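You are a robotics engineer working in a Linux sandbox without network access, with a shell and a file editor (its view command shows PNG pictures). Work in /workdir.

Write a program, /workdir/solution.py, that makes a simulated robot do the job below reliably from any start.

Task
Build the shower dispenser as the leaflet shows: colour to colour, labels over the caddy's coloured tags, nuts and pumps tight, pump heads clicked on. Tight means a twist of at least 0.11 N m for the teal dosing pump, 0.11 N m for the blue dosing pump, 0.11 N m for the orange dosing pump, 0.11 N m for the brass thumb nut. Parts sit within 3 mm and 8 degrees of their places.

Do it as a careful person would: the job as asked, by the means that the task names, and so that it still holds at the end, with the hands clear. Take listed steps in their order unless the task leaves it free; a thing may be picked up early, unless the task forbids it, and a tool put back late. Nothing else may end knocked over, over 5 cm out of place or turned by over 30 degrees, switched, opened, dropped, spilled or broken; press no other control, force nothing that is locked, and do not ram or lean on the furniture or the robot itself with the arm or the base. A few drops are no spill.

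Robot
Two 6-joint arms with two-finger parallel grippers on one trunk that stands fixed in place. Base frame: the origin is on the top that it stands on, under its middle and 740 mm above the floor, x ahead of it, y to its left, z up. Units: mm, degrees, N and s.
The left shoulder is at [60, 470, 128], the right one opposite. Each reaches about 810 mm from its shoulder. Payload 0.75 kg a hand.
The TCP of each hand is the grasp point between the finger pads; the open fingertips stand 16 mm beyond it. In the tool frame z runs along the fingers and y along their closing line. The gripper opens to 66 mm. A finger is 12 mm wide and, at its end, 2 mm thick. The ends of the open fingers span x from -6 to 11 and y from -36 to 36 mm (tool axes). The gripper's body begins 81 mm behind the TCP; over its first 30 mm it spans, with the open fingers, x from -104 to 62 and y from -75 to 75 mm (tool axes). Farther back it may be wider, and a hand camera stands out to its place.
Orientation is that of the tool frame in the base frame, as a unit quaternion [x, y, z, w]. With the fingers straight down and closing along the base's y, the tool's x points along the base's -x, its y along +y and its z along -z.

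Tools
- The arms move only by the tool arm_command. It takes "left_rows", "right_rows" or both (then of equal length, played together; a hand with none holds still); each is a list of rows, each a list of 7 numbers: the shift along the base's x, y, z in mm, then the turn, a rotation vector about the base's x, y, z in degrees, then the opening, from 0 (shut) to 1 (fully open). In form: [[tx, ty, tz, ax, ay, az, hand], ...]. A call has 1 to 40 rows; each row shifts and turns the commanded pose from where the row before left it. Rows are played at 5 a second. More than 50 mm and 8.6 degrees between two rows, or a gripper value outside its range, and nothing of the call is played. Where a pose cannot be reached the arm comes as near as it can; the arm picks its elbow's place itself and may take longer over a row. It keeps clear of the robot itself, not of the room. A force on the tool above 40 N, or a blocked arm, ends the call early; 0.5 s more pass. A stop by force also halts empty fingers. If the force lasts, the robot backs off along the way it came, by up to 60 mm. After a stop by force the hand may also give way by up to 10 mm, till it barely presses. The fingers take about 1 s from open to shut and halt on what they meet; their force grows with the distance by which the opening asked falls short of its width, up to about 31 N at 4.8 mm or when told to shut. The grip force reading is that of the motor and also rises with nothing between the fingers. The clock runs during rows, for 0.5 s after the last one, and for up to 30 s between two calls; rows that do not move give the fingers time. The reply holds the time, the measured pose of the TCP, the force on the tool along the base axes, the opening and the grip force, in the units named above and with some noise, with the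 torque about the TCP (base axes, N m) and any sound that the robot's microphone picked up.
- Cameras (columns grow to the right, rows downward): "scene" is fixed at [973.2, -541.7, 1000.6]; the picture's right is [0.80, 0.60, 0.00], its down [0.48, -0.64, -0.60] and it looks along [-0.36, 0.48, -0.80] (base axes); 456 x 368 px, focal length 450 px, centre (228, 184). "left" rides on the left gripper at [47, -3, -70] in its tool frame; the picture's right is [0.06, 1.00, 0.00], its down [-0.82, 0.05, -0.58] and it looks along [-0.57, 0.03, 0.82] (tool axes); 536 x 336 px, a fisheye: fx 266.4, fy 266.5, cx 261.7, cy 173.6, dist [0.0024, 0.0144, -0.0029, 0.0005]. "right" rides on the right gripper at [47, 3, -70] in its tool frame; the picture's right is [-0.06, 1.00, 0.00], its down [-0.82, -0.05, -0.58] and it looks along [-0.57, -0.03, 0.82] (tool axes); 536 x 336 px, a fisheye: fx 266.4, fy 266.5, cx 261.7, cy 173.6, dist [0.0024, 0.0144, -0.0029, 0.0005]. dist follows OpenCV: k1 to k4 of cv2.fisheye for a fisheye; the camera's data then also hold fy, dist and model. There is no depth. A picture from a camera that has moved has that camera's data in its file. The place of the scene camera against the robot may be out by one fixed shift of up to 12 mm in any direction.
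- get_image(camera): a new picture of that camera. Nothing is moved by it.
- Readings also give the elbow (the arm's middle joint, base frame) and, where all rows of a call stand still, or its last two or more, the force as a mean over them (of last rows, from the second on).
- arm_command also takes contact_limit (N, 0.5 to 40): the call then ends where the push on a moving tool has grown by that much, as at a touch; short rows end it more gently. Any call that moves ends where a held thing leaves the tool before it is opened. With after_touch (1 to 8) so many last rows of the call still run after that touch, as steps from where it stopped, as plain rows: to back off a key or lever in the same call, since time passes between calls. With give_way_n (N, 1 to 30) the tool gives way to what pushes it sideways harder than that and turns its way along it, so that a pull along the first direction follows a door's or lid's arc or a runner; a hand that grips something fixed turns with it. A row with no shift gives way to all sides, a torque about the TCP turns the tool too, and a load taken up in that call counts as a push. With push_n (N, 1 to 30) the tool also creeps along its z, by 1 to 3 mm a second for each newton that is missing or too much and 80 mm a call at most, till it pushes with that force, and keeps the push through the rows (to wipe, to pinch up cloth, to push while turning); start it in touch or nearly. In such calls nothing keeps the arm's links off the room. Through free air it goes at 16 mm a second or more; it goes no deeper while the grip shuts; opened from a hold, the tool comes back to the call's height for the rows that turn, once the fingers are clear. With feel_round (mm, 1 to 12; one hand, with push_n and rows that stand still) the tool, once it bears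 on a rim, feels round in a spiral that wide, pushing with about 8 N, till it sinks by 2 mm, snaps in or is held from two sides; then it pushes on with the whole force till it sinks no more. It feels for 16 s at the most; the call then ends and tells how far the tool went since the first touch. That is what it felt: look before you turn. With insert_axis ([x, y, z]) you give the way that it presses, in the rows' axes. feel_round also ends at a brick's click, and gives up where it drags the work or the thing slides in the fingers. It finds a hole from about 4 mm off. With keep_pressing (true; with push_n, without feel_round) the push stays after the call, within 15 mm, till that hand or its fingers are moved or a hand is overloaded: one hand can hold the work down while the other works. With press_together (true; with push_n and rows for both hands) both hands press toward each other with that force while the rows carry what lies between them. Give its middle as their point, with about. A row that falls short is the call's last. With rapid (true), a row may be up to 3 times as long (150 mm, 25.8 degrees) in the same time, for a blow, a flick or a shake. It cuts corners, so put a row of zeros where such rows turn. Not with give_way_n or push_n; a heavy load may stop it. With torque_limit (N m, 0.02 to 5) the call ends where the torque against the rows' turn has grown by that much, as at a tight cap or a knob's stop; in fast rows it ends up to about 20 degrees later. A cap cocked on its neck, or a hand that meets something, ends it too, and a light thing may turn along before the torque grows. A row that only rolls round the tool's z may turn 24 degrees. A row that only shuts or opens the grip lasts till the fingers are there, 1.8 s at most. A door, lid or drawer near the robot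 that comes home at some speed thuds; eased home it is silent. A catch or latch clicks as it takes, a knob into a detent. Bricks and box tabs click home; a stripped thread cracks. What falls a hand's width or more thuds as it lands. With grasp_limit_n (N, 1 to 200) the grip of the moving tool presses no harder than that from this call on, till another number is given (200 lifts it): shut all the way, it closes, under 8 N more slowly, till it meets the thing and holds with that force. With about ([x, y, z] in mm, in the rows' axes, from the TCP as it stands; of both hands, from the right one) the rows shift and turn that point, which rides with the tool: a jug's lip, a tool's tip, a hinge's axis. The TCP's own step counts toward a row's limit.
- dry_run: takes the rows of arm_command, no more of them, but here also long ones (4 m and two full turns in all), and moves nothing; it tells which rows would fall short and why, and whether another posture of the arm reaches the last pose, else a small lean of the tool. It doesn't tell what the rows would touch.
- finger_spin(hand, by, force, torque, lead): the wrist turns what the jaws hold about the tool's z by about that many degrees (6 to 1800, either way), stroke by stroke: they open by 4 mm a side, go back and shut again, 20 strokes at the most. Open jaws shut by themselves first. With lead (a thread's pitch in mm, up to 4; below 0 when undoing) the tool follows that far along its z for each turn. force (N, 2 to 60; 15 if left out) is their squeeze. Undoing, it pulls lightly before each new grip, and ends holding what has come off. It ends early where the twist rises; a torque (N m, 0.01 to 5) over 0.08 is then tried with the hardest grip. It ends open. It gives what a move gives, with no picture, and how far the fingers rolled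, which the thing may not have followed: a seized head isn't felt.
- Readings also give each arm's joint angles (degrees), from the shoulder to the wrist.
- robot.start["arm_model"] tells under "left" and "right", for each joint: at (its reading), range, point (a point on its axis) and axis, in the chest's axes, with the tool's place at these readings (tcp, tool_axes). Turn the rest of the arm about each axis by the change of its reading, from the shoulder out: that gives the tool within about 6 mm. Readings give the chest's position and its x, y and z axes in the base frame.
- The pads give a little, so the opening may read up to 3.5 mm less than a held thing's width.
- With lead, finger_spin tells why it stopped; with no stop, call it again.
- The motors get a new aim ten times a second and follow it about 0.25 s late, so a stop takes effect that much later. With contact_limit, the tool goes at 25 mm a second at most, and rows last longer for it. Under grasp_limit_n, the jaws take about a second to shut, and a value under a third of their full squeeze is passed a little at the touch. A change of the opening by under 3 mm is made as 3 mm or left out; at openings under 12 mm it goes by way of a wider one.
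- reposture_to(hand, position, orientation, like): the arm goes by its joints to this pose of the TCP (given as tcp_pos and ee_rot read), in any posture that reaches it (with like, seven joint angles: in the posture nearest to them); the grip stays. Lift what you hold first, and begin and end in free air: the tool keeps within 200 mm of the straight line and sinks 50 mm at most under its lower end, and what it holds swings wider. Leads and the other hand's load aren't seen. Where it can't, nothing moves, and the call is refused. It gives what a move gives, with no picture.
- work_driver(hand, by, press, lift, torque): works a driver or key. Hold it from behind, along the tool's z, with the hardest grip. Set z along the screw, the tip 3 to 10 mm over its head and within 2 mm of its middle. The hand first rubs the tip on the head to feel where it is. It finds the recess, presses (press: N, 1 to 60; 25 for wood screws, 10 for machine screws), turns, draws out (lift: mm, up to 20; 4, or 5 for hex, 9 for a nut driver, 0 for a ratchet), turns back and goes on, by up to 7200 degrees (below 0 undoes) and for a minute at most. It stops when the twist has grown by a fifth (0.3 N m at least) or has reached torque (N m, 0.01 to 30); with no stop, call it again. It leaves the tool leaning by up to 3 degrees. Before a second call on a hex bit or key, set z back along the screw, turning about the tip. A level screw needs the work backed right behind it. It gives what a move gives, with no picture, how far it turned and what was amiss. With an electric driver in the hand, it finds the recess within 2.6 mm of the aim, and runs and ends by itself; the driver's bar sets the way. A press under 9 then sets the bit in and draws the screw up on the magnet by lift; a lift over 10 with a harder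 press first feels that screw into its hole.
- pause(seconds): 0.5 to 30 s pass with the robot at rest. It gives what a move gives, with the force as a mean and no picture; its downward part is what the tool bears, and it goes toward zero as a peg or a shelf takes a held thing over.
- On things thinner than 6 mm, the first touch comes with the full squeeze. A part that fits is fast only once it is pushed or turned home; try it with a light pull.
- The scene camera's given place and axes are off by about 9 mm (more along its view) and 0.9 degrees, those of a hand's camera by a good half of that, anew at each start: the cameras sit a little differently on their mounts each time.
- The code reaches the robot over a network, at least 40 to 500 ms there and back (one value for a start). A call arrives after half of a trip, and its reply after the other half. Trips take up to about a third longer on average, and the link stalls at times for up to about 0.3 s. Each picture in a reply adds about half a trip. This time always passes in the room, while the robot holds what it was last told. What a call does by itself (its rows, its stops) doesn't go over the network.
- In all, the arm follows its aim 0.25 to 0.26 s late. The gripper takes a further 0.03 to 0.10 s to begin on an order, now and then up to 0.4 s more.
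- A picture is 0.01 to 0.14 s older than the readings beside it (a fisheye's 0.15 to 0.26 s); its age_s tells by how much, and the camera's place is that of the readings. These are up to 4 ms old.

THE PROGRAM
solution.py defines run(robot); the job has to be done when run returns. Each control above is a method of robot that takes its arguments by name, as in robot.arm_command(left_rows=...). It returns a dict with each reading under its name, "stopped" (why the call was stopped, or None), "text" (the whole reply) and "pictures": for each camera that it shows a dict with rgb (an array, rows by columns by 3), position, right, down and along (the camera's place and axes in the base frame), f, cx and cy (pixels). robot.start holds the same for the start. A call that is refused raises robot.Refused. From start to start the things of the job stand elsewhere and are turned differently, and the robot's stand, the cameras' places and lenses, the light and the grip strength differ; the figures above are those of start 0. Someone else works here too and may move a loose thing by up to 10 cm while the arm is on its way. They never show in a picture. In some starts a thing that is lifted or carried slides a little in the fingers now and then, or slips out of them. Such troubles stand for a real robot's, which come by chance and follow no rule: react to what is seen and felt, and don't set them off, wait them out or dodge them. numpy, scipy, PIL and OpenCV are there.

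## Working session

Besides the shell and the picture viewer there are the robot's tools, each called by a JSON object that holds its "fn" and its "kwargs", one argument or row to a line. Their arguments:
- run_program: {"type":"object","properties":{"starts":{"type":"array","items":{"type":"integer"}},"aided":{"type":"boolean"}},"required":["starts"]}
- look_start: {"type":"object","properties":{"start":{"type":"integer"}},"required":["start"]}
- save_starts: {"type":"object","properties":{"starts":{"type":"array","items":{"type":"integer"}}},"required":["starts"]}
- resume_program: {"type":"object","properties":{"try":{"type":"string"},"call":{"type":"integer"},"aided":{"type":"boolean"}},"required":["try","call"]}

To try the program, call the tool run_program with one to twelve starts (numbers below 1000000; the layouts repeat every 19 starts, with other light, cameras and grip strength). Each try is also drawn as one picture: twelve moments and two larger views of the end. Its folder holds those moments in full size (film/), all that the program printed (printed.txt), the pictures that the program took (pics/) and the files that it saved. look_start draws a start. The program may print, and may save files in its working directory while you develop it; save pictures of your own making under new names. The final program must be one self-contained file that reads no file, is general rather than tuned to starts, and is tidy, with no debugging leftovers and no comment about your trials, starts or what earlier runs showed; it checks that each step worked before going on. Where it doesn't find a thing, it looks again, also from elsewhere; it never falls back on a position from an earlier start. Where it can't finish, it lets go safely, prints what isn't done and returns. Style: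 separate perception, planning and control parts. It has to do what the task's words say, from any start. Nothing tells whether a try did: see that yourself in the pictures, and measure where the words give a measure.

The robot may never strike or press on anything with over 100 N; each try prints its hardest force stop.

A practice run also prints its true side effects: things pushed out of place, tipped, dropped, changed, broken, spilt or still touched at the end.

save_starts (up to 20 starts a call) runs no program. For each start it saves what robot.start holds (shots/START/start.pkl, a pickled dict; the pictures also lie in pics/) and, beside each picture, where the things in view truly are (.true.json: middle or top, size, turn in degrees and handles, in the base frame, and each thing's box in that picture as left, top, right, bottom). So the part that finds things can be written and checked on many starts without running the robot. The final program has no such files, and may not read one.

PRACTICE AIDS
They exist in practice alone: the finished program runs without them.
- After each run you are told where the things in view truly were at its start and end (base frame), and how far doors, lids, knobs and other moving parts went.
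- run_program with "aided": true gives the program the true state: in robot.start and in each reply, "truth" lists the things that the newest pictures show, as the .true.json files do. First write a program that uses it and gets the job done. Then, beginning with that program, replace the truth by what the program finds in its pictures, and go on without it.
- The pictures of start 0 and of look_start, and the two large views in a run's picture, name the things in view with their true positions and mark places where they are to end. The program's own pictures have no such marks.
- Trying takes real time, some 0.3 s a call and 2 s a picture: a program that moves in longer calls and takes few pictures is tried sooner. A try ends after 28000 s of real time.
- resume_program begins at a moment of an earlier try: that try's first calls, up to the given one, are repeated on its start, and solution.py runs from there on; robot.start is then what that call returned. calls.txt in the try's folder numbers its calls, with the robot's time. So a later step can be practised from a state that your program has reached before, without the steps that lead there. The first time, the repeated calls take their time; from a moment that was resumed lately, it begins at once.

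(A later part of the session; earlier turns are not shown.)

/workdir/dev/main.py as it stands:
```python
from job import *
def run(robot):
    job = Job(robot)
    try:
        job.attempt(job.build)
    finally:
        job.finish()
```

```bash
cd /workdir/dev && wc -l geo.py kin.py shapes.py things.py room.py camera.py calib.py eyes.py plan.py grasp.py control.py job.py main.py && cat job.py
```

```text
   135 geo.py
    81 kin.py
   102 shapes.py
   254 things.py
    70 room.py
   199 camera.py
   103 calib.py
   424 eyes.py
   147 plan.py
   221 grasp.py
   178 control.py
   776 job.py
     7 main.py
  2697 total
from control import *
# ======================================================================================
# The job: getting about and finding things
# ======================================================================================

CADDY_LOOKS = ((20, 0, 0), (30, 22, 75), (25, -22, -75), (45, 0, -150), (30, 8, 140))
AREA_LOOKS = {"left": (((640, 170), (15, 0, 100)), ((430, 190), (0, 0, 30)), ((400, 430), (5, 0, -130)),
                       ((470, 330), (20, 10, 150)), ((620, 440), (10, 0, 0)), ((580, 300), (5, -10, -60))),
              "right": (((560, -290), (15, 15, 90)), ((470, -300), (5, -20, -60)), ((510, -410), (0, 0, 0)))}
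# Where the search for a large thing begins, and how far round that it goes.
FIRST_SEARCH = {CADDY: ([(470, 0)], 160), LEAFLET: ([(190, 0)], 160), PARTS_TRAY: ([(510, 320)], 130),
                BOTTLE_TRAY: ([(510, -320)], 130), BAR: ([(510, -400)], 110)}
WIDE_SEARCH = ([(x, y) for x in (380, 580) for y in range(-500, 501, 200)], 120)
PARKED = np.array([0.0, -24.0, 98.0, 0.0, 88.0, 0.0])
SAFE_HEIGHT, UNKNOWN_HEIGHT = 330.0, 135.0


def sits_at(part, local, seat):
    """Whether a part is on its seat, with that pose in the caddy's frame. A head is righted as it is pressed home."""
    return length(local[:3, 3] - seat) < 5 and angle_between(local[:3, 2], Z) < (16 if part.kind is HEAD else 6)


class Scout:
    """Takes the hands' cameras to where they are needed."""

    def __init__(self, robot):
        self.robot, self.world = robot, World()
        self.arms = [Arm(robot, side) for side in SIDES]
        self.eyes = Eyes(robot, self.world, self.arms)
        self.views, self.sweeps = [], 0

    def park(self, *arms, table=0.0):
        for arm in arms:
            if np.abs(arm.q - PARKED).max() > 5:
                arm.follow(route(arm, Room(self.world.placed(arm.load), table), PARKED))
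                self.carried(arm)

    def carried(self, arm):
        arm.strain = np.zeros(6)
        if arm.load:
            arm.load.T = arm.tool() @ arm.grip

    def travel(self, arm, goal, table=0.0):
        """Takes an arm to these joint angles, once the other one is out of the way."""
        if goal is None:
            raise Setback(f"the {arm.side} arm cannot reach that far")
        self.park(*[other for other in self.arms if other is not arm], table=table)
        arm.follow(route(arm, Room(self.world.placed(arm.load), table), goal))
        self.carried(arm)
        miss = step_between(arm.tool(), arm.model.tool(goal))
        if length(miss[:3]) > 20 or length(miss[3:]) > 5:
            raise Setback(f"the {arm.side} arm did not arrive")

    def look(self, arm, target, distance, posture):
        """A picture, if it can be had, from high enough to clear whatever has not been seen yet."""
        goal = viewpoint(arm, Room(self.world.placed(), UNKNOWN_HEIGHT), np.asarray(target, float), distance, *posture)
        if goal is None or arm.load:
            return []
        arm.opening = FULL_OPENING
        self.travel(arm, goal, UNKNOWN_HEIGHT)
        return [self.eyes.take(arm)]

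    def look_from(self, subject, target, direction, distance=200, arms=None):
        stand = vantage([arm for arm in arms or self.arms if not arm.load], self.world, subject, target, direction, distance)
        if stand is None:
            return []
        if stand[0].tool()[2, 3] > SAFE_HEIGHT - 50:
            stand[0].opening = FULL_OPENING
        self.travel(*stand)
        return [self.eyes.take(stand[0])]

    def rise_and_park(self):
        """Takes both hands aside, high over everything, before anything has been seen."""
        for arm in self.arms:
            raised = arm.q.copy()
            while fk(arm.side, raised)[2, 3] < SAFE_HEIGHT:
                raised[1] -= 1
            arm.follow([raised, PARKED])

    def search(self, things, views, wide=False):
        """Finds things in pictures: the large ones by their outlines, the others by their colours."""
        for thing in (thing for thing in things if thing.kind in FIRST_SEARCH and thing.kind is not BAR):
            self.eyes.find([thing], views, *(WIDE_SEARCH if wide else FIRST_SEARCH[thing.kind]))
        self.eyes.find([thing for thing in things if thing.kind is BOTTLE], views)
        if self.world.bar in things:
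            self.eyes.find([self.world.bar], views, *(WIDE_SEARCH if wide else FIRST_SEARCH[BAR]))
        self.eyes.find([thing for thing in things if thing.kind in (PUMP, HEAD, NUT)], views)

    def survey(self):
        """Looks over the whole table, calibrates arms and cameras on what it sees, and finds everything."""
        world, eyes = self.world, self.eyes
        self.rise_and_park()
        views = [eyes.take()]
        self.search([world.caddy], views)
        if world.caddy.T is None:
            self.search([world.caddy], views + self.look_everywhere(), wide=True)
        if world.caddy.T is None:
            raise Setback("the caddy cannot be found")
        for arm in self.arms:
            for posture in CADDY_LOOKS:
                views += self.look(arm, world.caddy.heart(), 240, posture)
            for place, posture in AREA_LOOKS[arm.side]:
                views += self.look(arm, (*place, 20), 300, posture)
        eyes.learn_fingers(views)
        if not eyes.learn_arms(views):
            raise Setback("the caddy does not show well enough to calibrate the arms on it")
        rest = [world.leaflet] + world.trays + world.parts
        self.search(rest, views)
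        note("surveyed", [(t.name, round(t.proof, 2)) for t in [world.caddy] + rest if t.proof < 0.4])  #D
        if any(thing.T is None for thing in rest):
            views += self.look_everywhere()
            self.search([thing for thing in rest if thing.T is None], views, wide=True)
        eyes.learn_from_parts(views)
        self.views = views

    def look_round(self, point):
        """Pictures of the table round a point, by the fixed camera and the nearest free hand."""
        self.park(*self.arms)
        arm = min(self.arms, key=lambda arm: length(point - SHOULDER[arm.side]) + 1000 * bool(arm.load))
        views = [self.eyes.take()]
        for posture in ((5, 0, 0), (25, 20, 80), (15, -20, -80)):
            views += self.look(arm, (point[0], point[1], 20), 300, posture)
        return views

    def look_everywhere(self):
        """Pictures of the whole table, each time from other sides."""
        self.park(*self.arms)
        self.sweeps += 1
        return [view for arm in self.arms for place, (outward, sideways, roll) in AREA_LOOKS[arm.side] + (((450, 0), (20, 0, 0)),)
                for view in self.look(arm, (*place, 20), 300, (outward, sideways, wrap(roll + 110 * self.sweeps, 300)))]

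    def relocate(self, part):
        """Looks for a part that is not where it was: first round that place, then all over the table."""
        last = None if part.T is None else part.heart()
        part.T, part.seat, part.label_read, views = None, None, False, []
        for wide in (False, True)[last is None:]:
            views += self.look_everywhere() if wide else self.look_round(last)
            self.eyes.check_caddy(views)
            if part.kind is BAR and not wide:
                self.eyes.find([part], views, [last], 120)
            else:
                self.search([part], views, wide)
            note("relocate", part.name, wide, part.proof, part.T is not None and part.heart(), part.T is not None and part.T[:3, 2], tru(self, part))  #D
            if part.proof > (0.25 if wide else 0.36):
                self.views = views
                return
        part.T = None
        raise Setback(f"the {part.name} cannot be found")

    def follow_caddy(self, views):
        """Finds the caddy in these pictures or, failing that, in new ones."""
        if not self.eyes.check_caddy(views, (8, 30)):
            note("caddy lost", self.eyes.proof)  #D
            self.find_caddy()

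    def find_caddy(self):
        if not self.eyes.check_caddy(self.look_round(self.world.caddy.heart()), (8, 50, 120)):
            raise Setback("the caddy cannot be found")

    def read_label(self, bottle):
        if bottle.T is None:
            self.relocate(bottle)
        for k in range(6):
            doubtful = self.eyes.read_label(bottle, self.views)
            if not doubtful:
                bottle.label_read = True
                return
            T = doubtful[k % len(doubtful)]
            self.views += self.look_from(bottle, apply(T, LABEL), unit(0.7 * Z - T[:3, 1]))
        raise Setback(f"the label of the {bottle.name} cannot be made out", bottle)

    def read_tags(self):
        caddy, views = self.world.caddy, []
        for turn in (35, -35, 215, 145, 0, 180):
            front = np.sign(caddy.T[0, 1]) * rz(turn) @ caddy.T[:3, 1]
            tag = apply(caddy.T, TAG * (1, -np.sign(front @ caddy.T[:3, 1]), 1))
            views += self.look_from(caddy, tag, unit(front + 0.8 * Z), 220)
            self.follow_caddy(views[-1:] or [self.eyes.take()])
            self.eyes.read_tags(views)
            if self.world.socket:
                note("tags", self.world.socket, len(views))  #D
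                return
        raise Setback("the caddy's tags cannot be made out")

    def look_from_front(self, part, target, turn, arms=None):
        return self.look_from(part, target, unit(0.9 * Z - rz(turn) @ self.world.caddy.T[:3, 1]), 190, arms)

    def measure(self, part, seat, views):
        """The pose in the caddy's frame that these views show for a part near a seat; None if it is not there."""
        self.eyes.anchor(views)
        part.T = self.world.caddy.T @ pose(p=seat)
        T = self.eyes.measure(part, views)
        note("measured", part.name, T is not None and untwist(inv(self.world.caddy.T) @ T), self.eyes.proof)  #D
        return None if T is None else inv(self.world.caddy.T) @ T

    def inspect(self, part, arm):
        """Makes sure that a part sits at its seat, as seen from where the arm is or, in doubt, from the sides."""
        world, seat, views = self.world, part.seat, []
        for turn in (None, 40, -40):
            new = [self.eyes.take(arm)] if turn is None else self.look_from_front(part, part.heart(), turn)
            views, part.seat = views + new, None
            caddy_shows = bool(new) and self.eyes.check_caddy(new, (8,) if turn is None else (8, 30))
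            world.seat(part, seat)
            there = (caddy_shows or turn is None) and self.eyes.check_fitted(part, new)
            local = inv(world.caddy.T) @ part.T
            note("inspect", part.name, len(views), there, local[:3, 3], azimuth(local[:, 0]), self.eyes.proof, tru(self, part))  #D
            if there and sits_at(part, local, seat):
                break
        else:
            part.seat = None
            local = self.measure(part, seat, views)
        if part.fast or local is not None and sits_at(part, local, seat):
            part.swivel = 0.0 if local is None else azimuth(local[:, 0])
            world.seat(part, seat)
        elif local is None:
            raise Setback(f"the {part.name} is not on the caddy", part)
        else:
            part.T = world.caddy.T @ local
            raise Setback(f"the {part.name} sits askew")

    def check_label(self, bottle):
        """Sees from the front that a bottle in the caddy does not show a plain face there."""
        views = self.look_from_front(bottle, apply(bottle.T, LABEL), 0)
        if views and self.eyes.check_caddy(views):
            evidence = self.eyes.label_evidence(bottle, bottle.T, views)
            note("label", evidence)  #D
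            if evidence < -1:
                bottle.seat, bottle.label_read, self.views = None, False, views
                raise Setback(f"the label of the {bottle.name} is not over its tag")

    def check_bar(self, bar):
        """Sees from the front that neither end of the bar has stayed on top of its stud."""
        seat, views = bar.seat, [view for turn in (20, -20) for view in self.look_from_front(bar, bar.heart() - 30 * Z, turn)]
        bar.seat = None
        local = self.measure(bar, seat, views) if views and self.eyes.check_caddy(views) else None
        if local is not None and max(apply(local, x * X)[2] for x in STUDS) > BAR_SEAT + 9:
            bar.T = self.world.caddy.T @ local
            raise Setback(f"the {bar.name} is not down")
        self.world.seat(bar, seat)


# ======================================================================================
# The job: handling things
# ======================================================================================

# How a part lay in the fingers when it was gripped, whether it stood upright then, and the fingers' width.
Taken = collections.namedtuple("Taken", "grip level width")
# An opening that a part has to pass on its way down. Heights count from where the part is let go: that of the mouth
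# and, for each stage of going in, the one to aim for and the one that shows that the part has got there. The tips are
# the part's leading points; stir and swing help it in where it catches.
Gate = collections.namedtuple("Gate", "mouth stages tips stir swing")
# How a part goes on: its heights on the caddy when let go and when home, the rise from which it is let down, and the gates.
Mount = collections.namedtuple("Mount", "loose home rise gates")
MOUNTS = {
    BOTTLE: Mount(SOCKET_FLOOR, SOCKET_FLOOR, 40, [Gate(19.3, ((10, 15.5), (-4, 4)), [0 * Z], 4.5, 2)]),
    BAR: Mount(BAR_SEAT, BAR_SEAT, 40, [Gate(20, ((9, 15.5), (-1, 9.5)), [x * X for x in SOCKETS[::2]], 4, 1.5)]),
    NUT: Mount(BAR_TOP + 6, BAR_TOP, 28, [Gate(6, ((-2.5, 3.0),), [0 * Z], 4.5, 0)]),
    PUMP: Mount(123, 117, 110, [Gate(93.2, ((58, 78),), [-TUBE_LENGTH * Z], 0, 0), Gate(7, ((-1.5, 3.5),), [0 * Z], 3.2, 0)]),
    HEAD: Mount(153, 147, 26, [Gate(2.4, (), [0 * Z], 2.5, 0)])}
PITCH = {NUT: 1.0, PUMP: 3.0}
TIGHT, MOST_SWIVEL = 0.13, 5.0


class Fitter(Scout):
    """Takes things, and puts them on the caddy."""

    def close_on(self, part, hold, least):
        """Comes to a part, looks at it once more, and grips it. Returns its pose in the tool's frame."""
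        arm, G = hold.arm, hold.grasp.G
        self.park(*[other for other in self.arms if other is not arm])
        arm.opening = hold.opening
        planned = part.T @ G
        self.travel(arm, arm.model.joints_for(backed(planned, STAND_OFF)))
        before = part.T  #D
        there = self.eyes.check(part, [self.eyes.take(arm)], least, 2.0 if part.kind is PUMP else 6.0)
        note("seen", part.name, arm.side, there, step_between(before, part.T), self.eyes.proof)  #D
        if not there:
            raise Setback(f"the {part.name} is not where it was", part)
        T = part.T @ G
        if length(step_between(planned, T)[3:]) > 90:
< truncated lines 296-485 >
        return gate.stir and self.is_below(arm, target, gate.tips, passed)

    def wedge(self, arm, target, gate):
        """Pushes a head on to its stem, no harder than the fingers can hold it."""
        self.lower(arm, target, -1)
        self.stir(arm, target, gate, 5)
        note("stirred", step_between(target, arm.tool() @ arm.grip), tru(self, arm.load))  #D
        arm.push(12, 7, arm.grip[:3, 3])
        note("wedged", tru(self, arm.load))  #D

    def enter(self, arm, local, gate, sighted):
        """Takes the load down through a gate. Where it catches, it is lifted and aimed anew, a little to one side."""
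        part, span = arm.load, max(50, arm.load.shape.radius)
        for attempt in range(4):
            if not sighted:
                self.sight_caddy(arm, local, gate, attempt)
            target, point = self.world.caddy.T @ local, apply(arm.grip, np.mean(gate.tips, 0))
            aside = 1.2 * rz(120 * attempt + 60 * part.setbacks) @ X * (attempt > 1)
            high, middle, low = (shifted(target, aside + (gate.mouth + up) * Z) @ inv(arm.grip) for up in (19, 12, 6))
            arm.line(*([] if arm.model.joints_for(high) is None else [high]), middle, pace=8)
            arm.settle(middle, point, 1.5, span)
            if gate.stir:
                self.lower(arm, target, gate.mouth + 6)
                arm.settle(low, point, span=span, rounds=0)
                note("settled", arm.tries, step_between(low @ arm.grip, arm.tool() @ arm.grip), tru(self, arm.load))  #D
            if part.kind is HEAD:
                return self.wedge(arm, target, gate)
            if all(self.sinks(arm, target, gate, *stage) for stage in gate.stages):
                return None
            arm.relax()
            self.lower(arm, target, gate.mouth + 18)
            if sighted:
                self.eyes.check_caddy([self.watch_load(arm)])
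        part.needs_regrasp = part.kind is not BAR
        raise Setback(f"the {part.name} does not go on")

    def put_on(self, part, x):
        """Puts a part on the caddy, that far along it, and sees that it sits there."""
        mount = MOUNTS[part.kind]
        if part.kind is BOTTLE and not part.label_read:
            self.read_label(part)
        arm, local = self.bring(part, (x, 0, mount.loose), mount.rise)
        arm.heard = ""
        for gate in mount.gates:
            self.enter(arm, local, gate, gate is not mount.gates[0])
        part.fast = part.kind is HEAD and "snap" in arm.heard
        self.release(arm)
        self.world.seat(part, (x, 0, mount.home if part.fast else mount.loose))
        self.inspect(part, arm)

    def find_again(self, part, arm):
        """Finds a fitted part exactly, in the picture of the hand that is about to work on it."""
        if not self.eyes.check_fitted(part, [self.eyes.take(arm)]):
            self.withdraw(arm)
            self.inspect(part, arm)
            raise Setback(f"the {part.name} does not show under the hand")

    def stroke(self, part, arm, angle, pace):
        """Takes a screw between the fingers from straight above and turns it; returns whether it resisted."""
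        arm.roll(-SIGN[arm.side] * arm.q[5] - np.sign(angle) * max(abs(angle) / 2, 60))
        before = part.T  #D
        self.find_again(part, arm)
        T = screwing_pose(part.T[:3, 3] + 21.5 * Z, azimuth(-arm.tool()[:3, 0])) @ pose(p=-X)
        dbg = ("z", part.T[2, 3], step_between(before, part.T)[:2], self.eyes.proof)  #D
        if length(step_between(arm.tool(), T)[:3]) > 5:
            arm.line(T, pace=8)
        arm.settle(T, tolerance=1.0)
        arm.set_fingers(0)
        if abs(arm.width - part.kind.grips[0].width + 1.5) > 3.5:
            raise Setback(f"the fingers missed the {part.name}")
        start = arm.q[5]
        resisted = "torque" in (arm.roll(angle, pace, torque_limit=TIGHT if angle > 0 else 1.0) or "")
        gone, mount = SIGN[arm.side] * (arm.q[5] - start), MOUNTS[part.kind]
        note("stroke", *dbg, arm.tries, gone, resisted, arm.twist, arm.width, arm.heard)  #D
        part.turned += gone
        sunk = part.seat[2] - max(mount.loose - PITCH[part.kind] * max(part.turned, 0) / 360, mount.home)
        part.T, part.seat = shifted(part.T, -sunk * Z), part.seat - sunk * Z
        return resisted

    def tighten(self, part):
        """Screws a part down, stroke by stroke, till it resists twice running with its whole thread run in."""
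        mount, point, wide = MOUNTS[part.kind], part.T[:3, 3] + 21 * Z, part.kind.grips[0].width + 12
        thread = 360 * (mount.loose - mount.home) / PITCH[part.kind]
        arm = min(self.arms, key=lambda arm: screwing_cost(arm, point))
        T = screwing_pose(point, azimuth(point - SHOULDER[arm.side]))
        high = max(up for up in range(25, 56, 5) if up == 25 or reach_cost(arm, shifted(T, up * Z)) < 12)
        arm.opening, arm.heard = wide, ""
        self.travel(arm, arm.model.joints_for(shifted(T, high * Z)))
        self.follow_caddy([self.eyes.take(arm)])
        stops, most = 0, part.turned + thread + 1100
        while stops < 2:
            if part.turned > most:
                raise Setback(f"the {part.name} does not get tight")
            stops = stops + 1 if self.stroke(part, arm, *((40, 5) if stops else (300, 12))) else 0
            if stops == 2 and part.turned > thread - 270:
                arm.roll(5, 2.5)
                note("last", part.turned, arm.twist)  #D
            arm.set_fingers(wide)
        part.fast = part.turned > thread - 270
        if not part.fast:
            self.stroke(part, arm, -min(part.turned + 90, 300), 8)
            arm.set_fingers(wide)
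        arm.roll(-SIGN[arm.side] * arm.q[5])
        self.withdraw(arm)
        self.inspect(part, arm)
        if not part.fast:
            raise Setback(f"the {part.name} binds before it is down")

    def press_home(self, head):
        """Presses a head down with the fingertips till it snaps. It takes on their lean, so they stand straight."""
        def stance(arm, lean, up):
            top = apply(head.T, (18 + up) * Z)
            return pose(rz(azimuth(top - SHOULDER[arm.side])) @ ry(180 - lean), top) @ pose(p=-FINGERTIP)

        def best(arms, up, weight):
            return min(((weight * lean + reach_cost(arm, stance(arm, lean, up)), arm, lean)
                        for arm in arms for lean in (0, 1, 2, 3, 4, 6, 9, 13)), key=lambda option: option[0])[1:]

        arm, lean = best(self.arms, 6, 12)
        arm.opening = 30
        self.travel(arm, arm.model.joints_for(stance(arm, best([arm], 25, 3)[1], 25)))
        self.find_again(head, arm)
        arm.opening, arm.heard = 6, ""
        arm.line(stance(arm, lean, 5), pace=5)
        arm.settle(stance(arm, lean, 5), FINGERTIP, tolerance=1.0)
        note("press", arm.side, lean, arm.width)  #D
        arm.shift(-11 * Z, pace=4)
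        arm.push(36, 14, FINGERTIP)
        arm.relax()
        arm.line(stance(arm, best([arm], 25, 3)[1], 25), pace=8)
        arm.set_fingers(30)
        head.fast = "snap" in arm.heard
        head.seat[2] = MOUNTS[HEAD].home if head.fast else head.seat[2]
        self.inspect(head, arm)
        if not head.fast:
            raise Setback(f"the {head.name} does not click on")

    def aim_nozzle(self, head):
        """Swivels a head on its stem, so that its nozzle points to the front."""
        world, front = self.world, self.world.caddy.T @ pose(p=head.seat)
        head.T = front @ pose(rz(head.swivel))
        _, plan = plan_transfer(world, head, holds(self.arms, world, head, 0), [front], 0)
        if plan is None:
            raise Setback(f"there is no way to take hold of the {head.name}")
        arm = plan[0].arm
        self.close_on(head, plan[0], 0.18)
        arm.line(turned(arm.tool(), step_between(head.T, front)[5], apply(inv(arm.tool()), head.heart())), pace=3)
        arm.relax()
        arm.set_fingers(plan[0].opening)
        self.withdraw(arm)
        self.inspect(head, arm)
        if abs(head.swivel) > MOST_SWIVEL:
            raise Setback(f"the nozzle of the {head.name} does not point to the front")


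# ======================================================================================
# The job: the steps in their order
# ======================================================================================


class Job(Fitter):
    TRIES = 5

    def place_caddy(self):
        """Slides the caddy to where the hands can reach straight down to all its screws."""
        world = self.world
        places = caddy_places(self.arms, world)
        if not places:
            raise Setback("there is no place at which the caddy can be worked on")
        _, place, blocking = places[0]
        hemmed = [part for part in hemmed_in(self.arms, world, place) if part not in blocking]
        note("caddy to", place[:2, 3], azimuth(place[:, 0]), [t.name for t in blocking], [t.name for t in hemmed], working_cost(self.arms, place))  #D
        for part in blocking + hemmed:
            if not self.clear_away(part, place) and part in blocking:
                raise Setback(f"the {part.name} cannot be moved out of the caddy's way")
        self.drag_caddy(place)
        if working_cost(self.arms, world.caddy.T) > working_cost(self.arms, place) + 20:
            raise Setback("the caddy did not come to its place")

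    def clear_away(self, part, place):
        """Sets a part down where it is well clear of the caddy on its way to that place; tells whether it could."""
        world, mount = self.world, MOUNTS[part.kind]
        keep_out = world.built_at(place) + [(world.caddy.shape, stepped(world.caddy.T, step_between(world.caddy.T, place) / 2))]
        targets = alike(place @ pose(p=(self.station(part), 0, mount.loose)), part.kind.period)
        _, staging = plan_staging(self.arms, world, part, self.choices(part), targets, mount.rise, keep_out)
        note("clear", part.name, _, staging and (staging[0].arm.side, staging[0].grasp.width, staging[1][:2, 3]))  #D
        if staging:
            self.set_aside(part, *staging)
        return bool(staging)

    def station(self, part):
        """How far along the caddy a part belongs."""
        if part.kind is NUT:
            return STUDS[self.world.nuts.index(part)]
        return self.world.socket.get(part.paint, 0.0)

    def fit(self, part):
        """Puts a part on and makes it fast, as far as that is still to do."""
        if part.kind is BOTTLE and working_cost(self.arms, self.world.caddy.T) > 100:
            self.empty_hands()
            self.place_caddy()
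        if part.T is None:
            self.relocate(part)
        if part.seat is None:
            self.put_on(part, self.station(part))
        if part.kind is BOTTLE:
            self.check_label(part)
        elif part.kind is BAR:
            self.check_bar(part)
        elif not part.fast:
            (self.press_home if part.kind is HEAD else self.tighten)(part)
        if part.kind is HEAD and abs(part.swivel) > MOST_SWIVEL:
            self.aim_nozzle(part)
        part.done = True

    def free_hands(self):
        """Brings the hands clear after a setback. Returns the part that has slipped out of one, if any."""
        world, dropped = self.world, None
        for arm in self.arms:
            arm.relax()
            if arm.load:
                arm.set_fingers(0)
            if arm.load is world.caddy or arm.load and arm.width < 1:
                dropped = arm.load
                self.release(arm)
            elif arm.load:
                arm.load.T = arm.tool() @ arm.grip
                if self.lift_needed(arm.load):
                    arm.shift(self.lift_needed(arm.load) * Z, pace=8)
            elif Room(world.placed()).hand_gap(arm.tool(), arm.width) < 20:
                arm.set_fingers(arm.opening or arm.width + 9)
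                self.withdraw(arm)
        return dropped

    def recover(self, lost):
        """Finds out, after a setback, where the caddy and a part that was lost are now."""
        missing = self.free_hands() or lost
        if missing in self.world.parts and missing.seat is None:
            self.relocate(missing)
        elif self.world.caddy.T is not None:
            self.find_caddy()

    def attempt(self, action, *arguments):
        """Does something, and returns the setback that it meets, if any."""
        try:
            action(*arguments)
        except (Setback, self.robot.Refused) as trouble:
            print(f"Setback: {trouble}.")
            note("SETBACK", trouble)  #D
            return trouble if isinstance(trouble, Setback) else Setback(str(trouble))
        return None

    def work_on(self, thing, action):
        """Does a step for a thing, with hands that hold nothing else."""
        self.empty_hands(thing)
        action(thing)

    def empty_hands(self, keep=None):
        for arm in self.arms:
            if arm.load not in (None, keep):
                self.put_down(arm)

    def persist(self, action, things):
        """Does the same step for some things. One that meets a setback is tried again after the others."""
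        waiting, failure = collections.deque(things), None
        for thing in things:
            thing.setbacks = 0
        while waiting:
            thing = waiting.popleft()
            trouble = self.attempt(self.work_on, thing, action)
            if trouble is None:
                checkpoint(self, thing.name)  #D
                continue
            for troubled in {thing, trouble.lost or thing}:
                troubled.setbacks += 1
            thing.needs_regrasp |= thing.setbacks == 2 and thing.kind is not BAR
            self.attempt(self.recover, trouble.lost)
            if thing.setbacks >= self.TRIES:
                failure = trouble
            elif self.holder(thing) or thing.seat is not None:
                waiting.appendleft(thing)
            else:
                waiting.append(thing)
        if failure:
            raise failure

    def build(self):
        world = self.world
        if world.caddy.T is None:  #R
            self.persist(lambda _: self.survey(), [world.caddy])
        if not world.socket:  #R
            self.persist(self.read_label, world.bottles)
            self.persist(lambda _: self.place_caddy(), [world.caddy])
            self.persist(lambda _: self.read_tags(), [world.caddy])
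        for parts in (world.bottles, [world.bar], world.nuts, world.pumps, world.heads):
            self.persist(self.fit, [part for part in parts if not part.done])

    def finish(self):
        """Empties the hands and takes them aside, and prints what is not done."""
        self.attempt(self.free_hands)
        for arm in self.arms:
            if arm.load:
                self.attempt(self.put_down, arm)
            self.attempt(self.park, arm)
        left = [part.name for part in self.world.parts if not part.done]
        print(f"Not done: {', '.join(left)}." if left else "The dispenser is built.")
```

```bash
cd /workdir/dev && sed -n 296,486p job.py
```

```text
        grip = twist(untwist(inv(arm.tool()) @ part.T @ G) * (1, 0, 1, 0, 1, 0)) @ inv(G)
        arm.set_fingers(0)
        note("gripped", step_between(T, arm.tool()), arm.width, hold.grasp.width)  #D
        if not max(hold.grasp.width - (3.4 if part.kind is NUT else 5), 1) < arm.width < hold.grasp.width + 3:
            arm.set_fingers(hold.opening)
            raise Setback(f"the fingers missed the {part.name}", part)
        return grip

    def grasp(self, part, hold, least):
        arm, grip = hold.arm, self.close_on(part, hold, least)
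        arm.load, arm.grip, arm.taken = part, grip, Taken(grip, upright(part.T) and part.kind is not BAR, arm.width)
        part.seat, part.turned, part.needs_regrasp = None, 0.0, False

    def pick(self, part, hold):
        self.grasp(part, hold, 0.18 if part.setbacks else 0.35 if part.proof > 0.5 else 0.25)
        T = hold.arm.tool()
        hold.arm.line(*[shifted(T, shift) for shift in hold.way_out])
        self.watch_load(hold.arm)

    def watch_load(self, arm, trust=1.0):
        """Sees how the load lies in the fingers now, and returns the picture."""
        part, view = arm.load, self.eyes.take(arm)
        if arm.width < 1:
            raise Setback(f"the {part.name} has slipped out of the fingers")
        before = arm.grip  #D
        seen = self.eyes.check_load(arm, view, trust)
        part.needs_regrasp |= not seen and abs(arm.width - arm.taken.width) > 2
        change = np.r_[apply(arm.grip, arm.load.kind.heart) - apply(before, arm.load.kind.heart), untwist(arm.grip @ inv(before))[3:]]  #D
        if not seen or np.abs(change).max() > 2: note("load", seen, change, self.eyes.proof, arm.width)  #D
        return view

    def release(self, arm):
        """Opens the fingers as far as there is room, and draws them back."""
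        part, width = arm.load, arm.width + 1.5
        arm.relax()
        part.T, arm.load = arm.tool() @ arm.grip, None
        arm.set_fingers(access(arm, Room(self.world.placed(part)), arm.tool(), width)[1] or width + 9)
        self.withdraw(arm)

    def withdraw(self, arm):
        """Draws the hand back along its fingers, as far as the arm can."""
        for back in (STAND_OFF, 40, 25, 12):
            if arm.model.joints_for(backed(arm.tool(), back)) is not None:
                arm.line(backed(arm.tool(), back))
                break
        arm.strain = np.zeros(6)

    def drag_caddy(self, place):
        world, caddy = self.world, self.world.caddy
        _, plan = plan_transfer(world, caddy, holds(self.arms, world, caddy, 0), [place], 0)
        if plan is None:
            raise Setback("there is no way to take hold of the caddy")
        arm = plan[0].arm
        self.grasp(caddy, plan[0], 0.3)
        for gain in (1.0, 0.45, 0.5, 0.6, 0.7):
            step = step_between(arm.tool() @ arm.grip, place) * (1, 1, 0, 0, 0, 1)
            note("drag", step)  #D
            if length(step) < 5:
                break
            arm.line(stepped(arm.tool() @ arm.grip, gain * step) @ inv(arm.grip), pace=8)
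        self.release(arm)
        world.put_caddy(levelled(caddy.T))
        self.follow_caddy([self.eyes.take(arm)])
        note("caddy at", step_between(place, caddy.T), self.eyes.proof)  #D

    def put_down(self, arm):
        """Sets what a hand holds down on a free part of the table: so that it rests or, failing that, as it hangs."""
        part = arm.load
        lowest = max(apply(arm.grip, part.shape.points)[:, 2].max(), FINGERTIP[2] + 2)
        hanging = Rest(ry(180) @ arm.grip[:3, :3], lowest + 1 - apply(arm.grip, part.kind.heart)[2], 360, 1)
        for rest in part.kind.rests + [hanging]:
            places = free_places(self.world, part, rest, [])
            plan = places and plan_transfer(self.world, part, self.choices(part), places, SET_DOWN_RISE)[1]
            if plan:
                return self.set_aside(part, *plan)
        raise Setback(f"there is no place to set the {part.name} down")

    def holder(self, part):
        return next((arm for arm in self.arms if arm.load is part), None)

    def lift_needed(self, part):
        """How far a part has to go straight up to come free of the caddy; None if it is not down on it."""
        mount, local = MOUNTS[part.kind], inv(self.world.caddy.T) @ part.T
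        lift = mount.loose + mount.rise - local[2, 3]
        on_it = abs(local[0, 3]) < 130 and abs(local[1, 3]) < 15 and local[2, 2] > 0.9 and 10 < lift < mount.rise + 12
        return lift if on_it else None

    def choices(self, part):
        """The ways to take a part or, if it is held, the one in which it is."""
        arm = self.holder(part)
        if arm:
            return [(0, Hold(arm, Grasp(inv(arm.grip), arm.width + 1.5), 0, []))]
        found = (holds(self.arms, self.world, part, self.lift_needed(part), leeway=leeway) for leeway in (0, 1.5, 3))
        return next(filter(None, found), [])

    def set_aside(self, part, hold, place):
        arm = hold.arm
        if arm.load is None:
            self.pick(part, hold)
        self.travel(arm, arm.model.joints_for(shifted(place, SET_DOWN_RISE * Z) @ inv(arm.grip)))
        self.watch_load(arm)
        arm.line(shifted(place, -Z) @ inv(arm.grip), touch=15)
        note("set down", step_between(place, arm.tool() @ arm.grip))  #D
        self.release(arm)
        part.T = place
        if not self.eyes.check(part, [self.eyes.take(arm)]):
            raise Setback(f"the {part.name} did not stay where it was put", part)
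        note("lies", step_between(place, part.T), self.eyes.proof)  #D

    def bring(self, part, seat, rise):
        """Takes a part to that height over its seat, by way of the table if it needs another grasp. Returns the
        arm, and the part's place in the caddy's frame."""
        world = self.world
        for _ in range(6):
            arm, choices, targets = self.holder(part), self.choices(part), alike(world.caddy.T @ pose(p=seat), part.kind.period)
            cost, plan = plan_transfer(world, part, choices, targets, rise)
            cost += 1000 if arm and part.needs_regrasp else 0
            staged, staging = NEVER, None
            if cost > (70 if arm else 35):
                staged, staging = plan_staging(self.arms, world, part, choices, targets, rise, [])
            note("plan", part.name, len(choices), cost, staged, plan and (plan[0].arm.side, plan[0].grasp.width, plan[0].grasp.G[:3, 2]), staging and (staging[0].arm.side, staging[0].grasp.width, staging[1][:2, 3]))  #D
            if staged + 12 < cost:
                self.set_aside(part, *staging)
            elif arm and cost > 1000:
                self.put_down(arm)
            elif plan is None:
                break
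            elif arm:
                self.travel(arm, arm.model.joints_for(shifted(plan[1], rise * Z) @ inv(arm.grip)))
                return arm, inv(world.caddy.T) @ plan[1]
            else:
                self.pick(part, plan[0])
        raise Setback(f"there is no way to take the {part.name} to its place", None if self.holder(part) else part)

    def sight_caddy(self, arm, local, gate, attempt):
        """Goes to where the hand's camera sees the gate past the load, and finds the caddy from there."""
        world, view = self.world, self.watch_load(arm)
        over = shifted(world.caddy.T @ local, (gate.mouth + 16) * Z) @ inv(arm.grip)
        choices = collections.deque(lookouts(arm, world, view, over, apply(local, gate.tips) + gate.mouth * Z))
        choices.rotate(-attempt)
        for stands in choices:
            views = []
            for stand in stands:
                arm.line(stand)
                views.append(self.watch_load(arm))
            before = world.caddy.T  #D
            seen = self.eyes.check_caddy(views)
            note("lookout", stand[:3, 3] - over[:3, 3], seen, step_between(before, world.caddy.T), self.eyes.proof)  #D
            if seen:
                return
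        if not arm.load.setbacks:
            raise Setback("the caddy does not show past the hand")

    def lower(self, arm, target, height):
        """Takes the load straight down, or up, to that height over its place."""
        arm.shift((target[2, 3] + height - (arm.tool() @ arm.grip)[2, 3]) * Z, pace=6)

    def is_below(self, arm, target, tips, height):
        """Whether these points of the load have come down to that height over their places."""
        self.watch_load(arm, 1.35)
        off = apply(arm.load.T, tips) - apply(target, tips)
        note("below?", off[:, 2], height, off[:, :2], arm.force[2], tru(self, arm.load))  #D
        return off[:, 2].max() < height and np.abs(off[:, :2]).max() < 9

    def stir(self, arm, target, gate, depth):
        arm.relax()
        arm.stir(target @ inv(arm.grip), apply(arm.grip, np.mean(gate.tips, 0)), depth, gate.stir, gate.swing)

    def sinks(self, arm, target, gate, aim, passed):
        """Takes the load down by one stage, stirring it if it catches. Tells whether it has got there."""
        self.lower(arm, target, aim)
        if self.is_below(arm, target, gate.tips, passed):
            return True
        if gate.stir:
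            self.stir(arm, target, gate, np.clip(arm.load.T[2, 3] - target[2, 3] - aim, 4, 11))
        return gate.stir and self.is_below(arm, target, gate.tips, passed)

    def wedge(self, arm, target, gate):
        """Pushes a head on to its stem, no harder than the fingers can hold it."""
        self.lower(arm, target, -1)
        self.stir(arm, target, gate, 5)
        note("stirred", step_between(target, arm.tool() @ arm.grip), tru(self, arm.load))  #D
        arm.push(12, 7, arm.grip[:3, 3])
        note("wedged", tru(self, arm.load))  #D

    def enter(self, arm, local, gate, sighted):
        """Takes the load down through a gate. Where it catches, it is lifted and aimed anew, a little to one side."""
        part, span = arm.load, max(50, arm.load.shape.radius)
        for attempt in range(4):
            if not sighted:
                self.sight_caddy(arm, local, gate, attempt)
```

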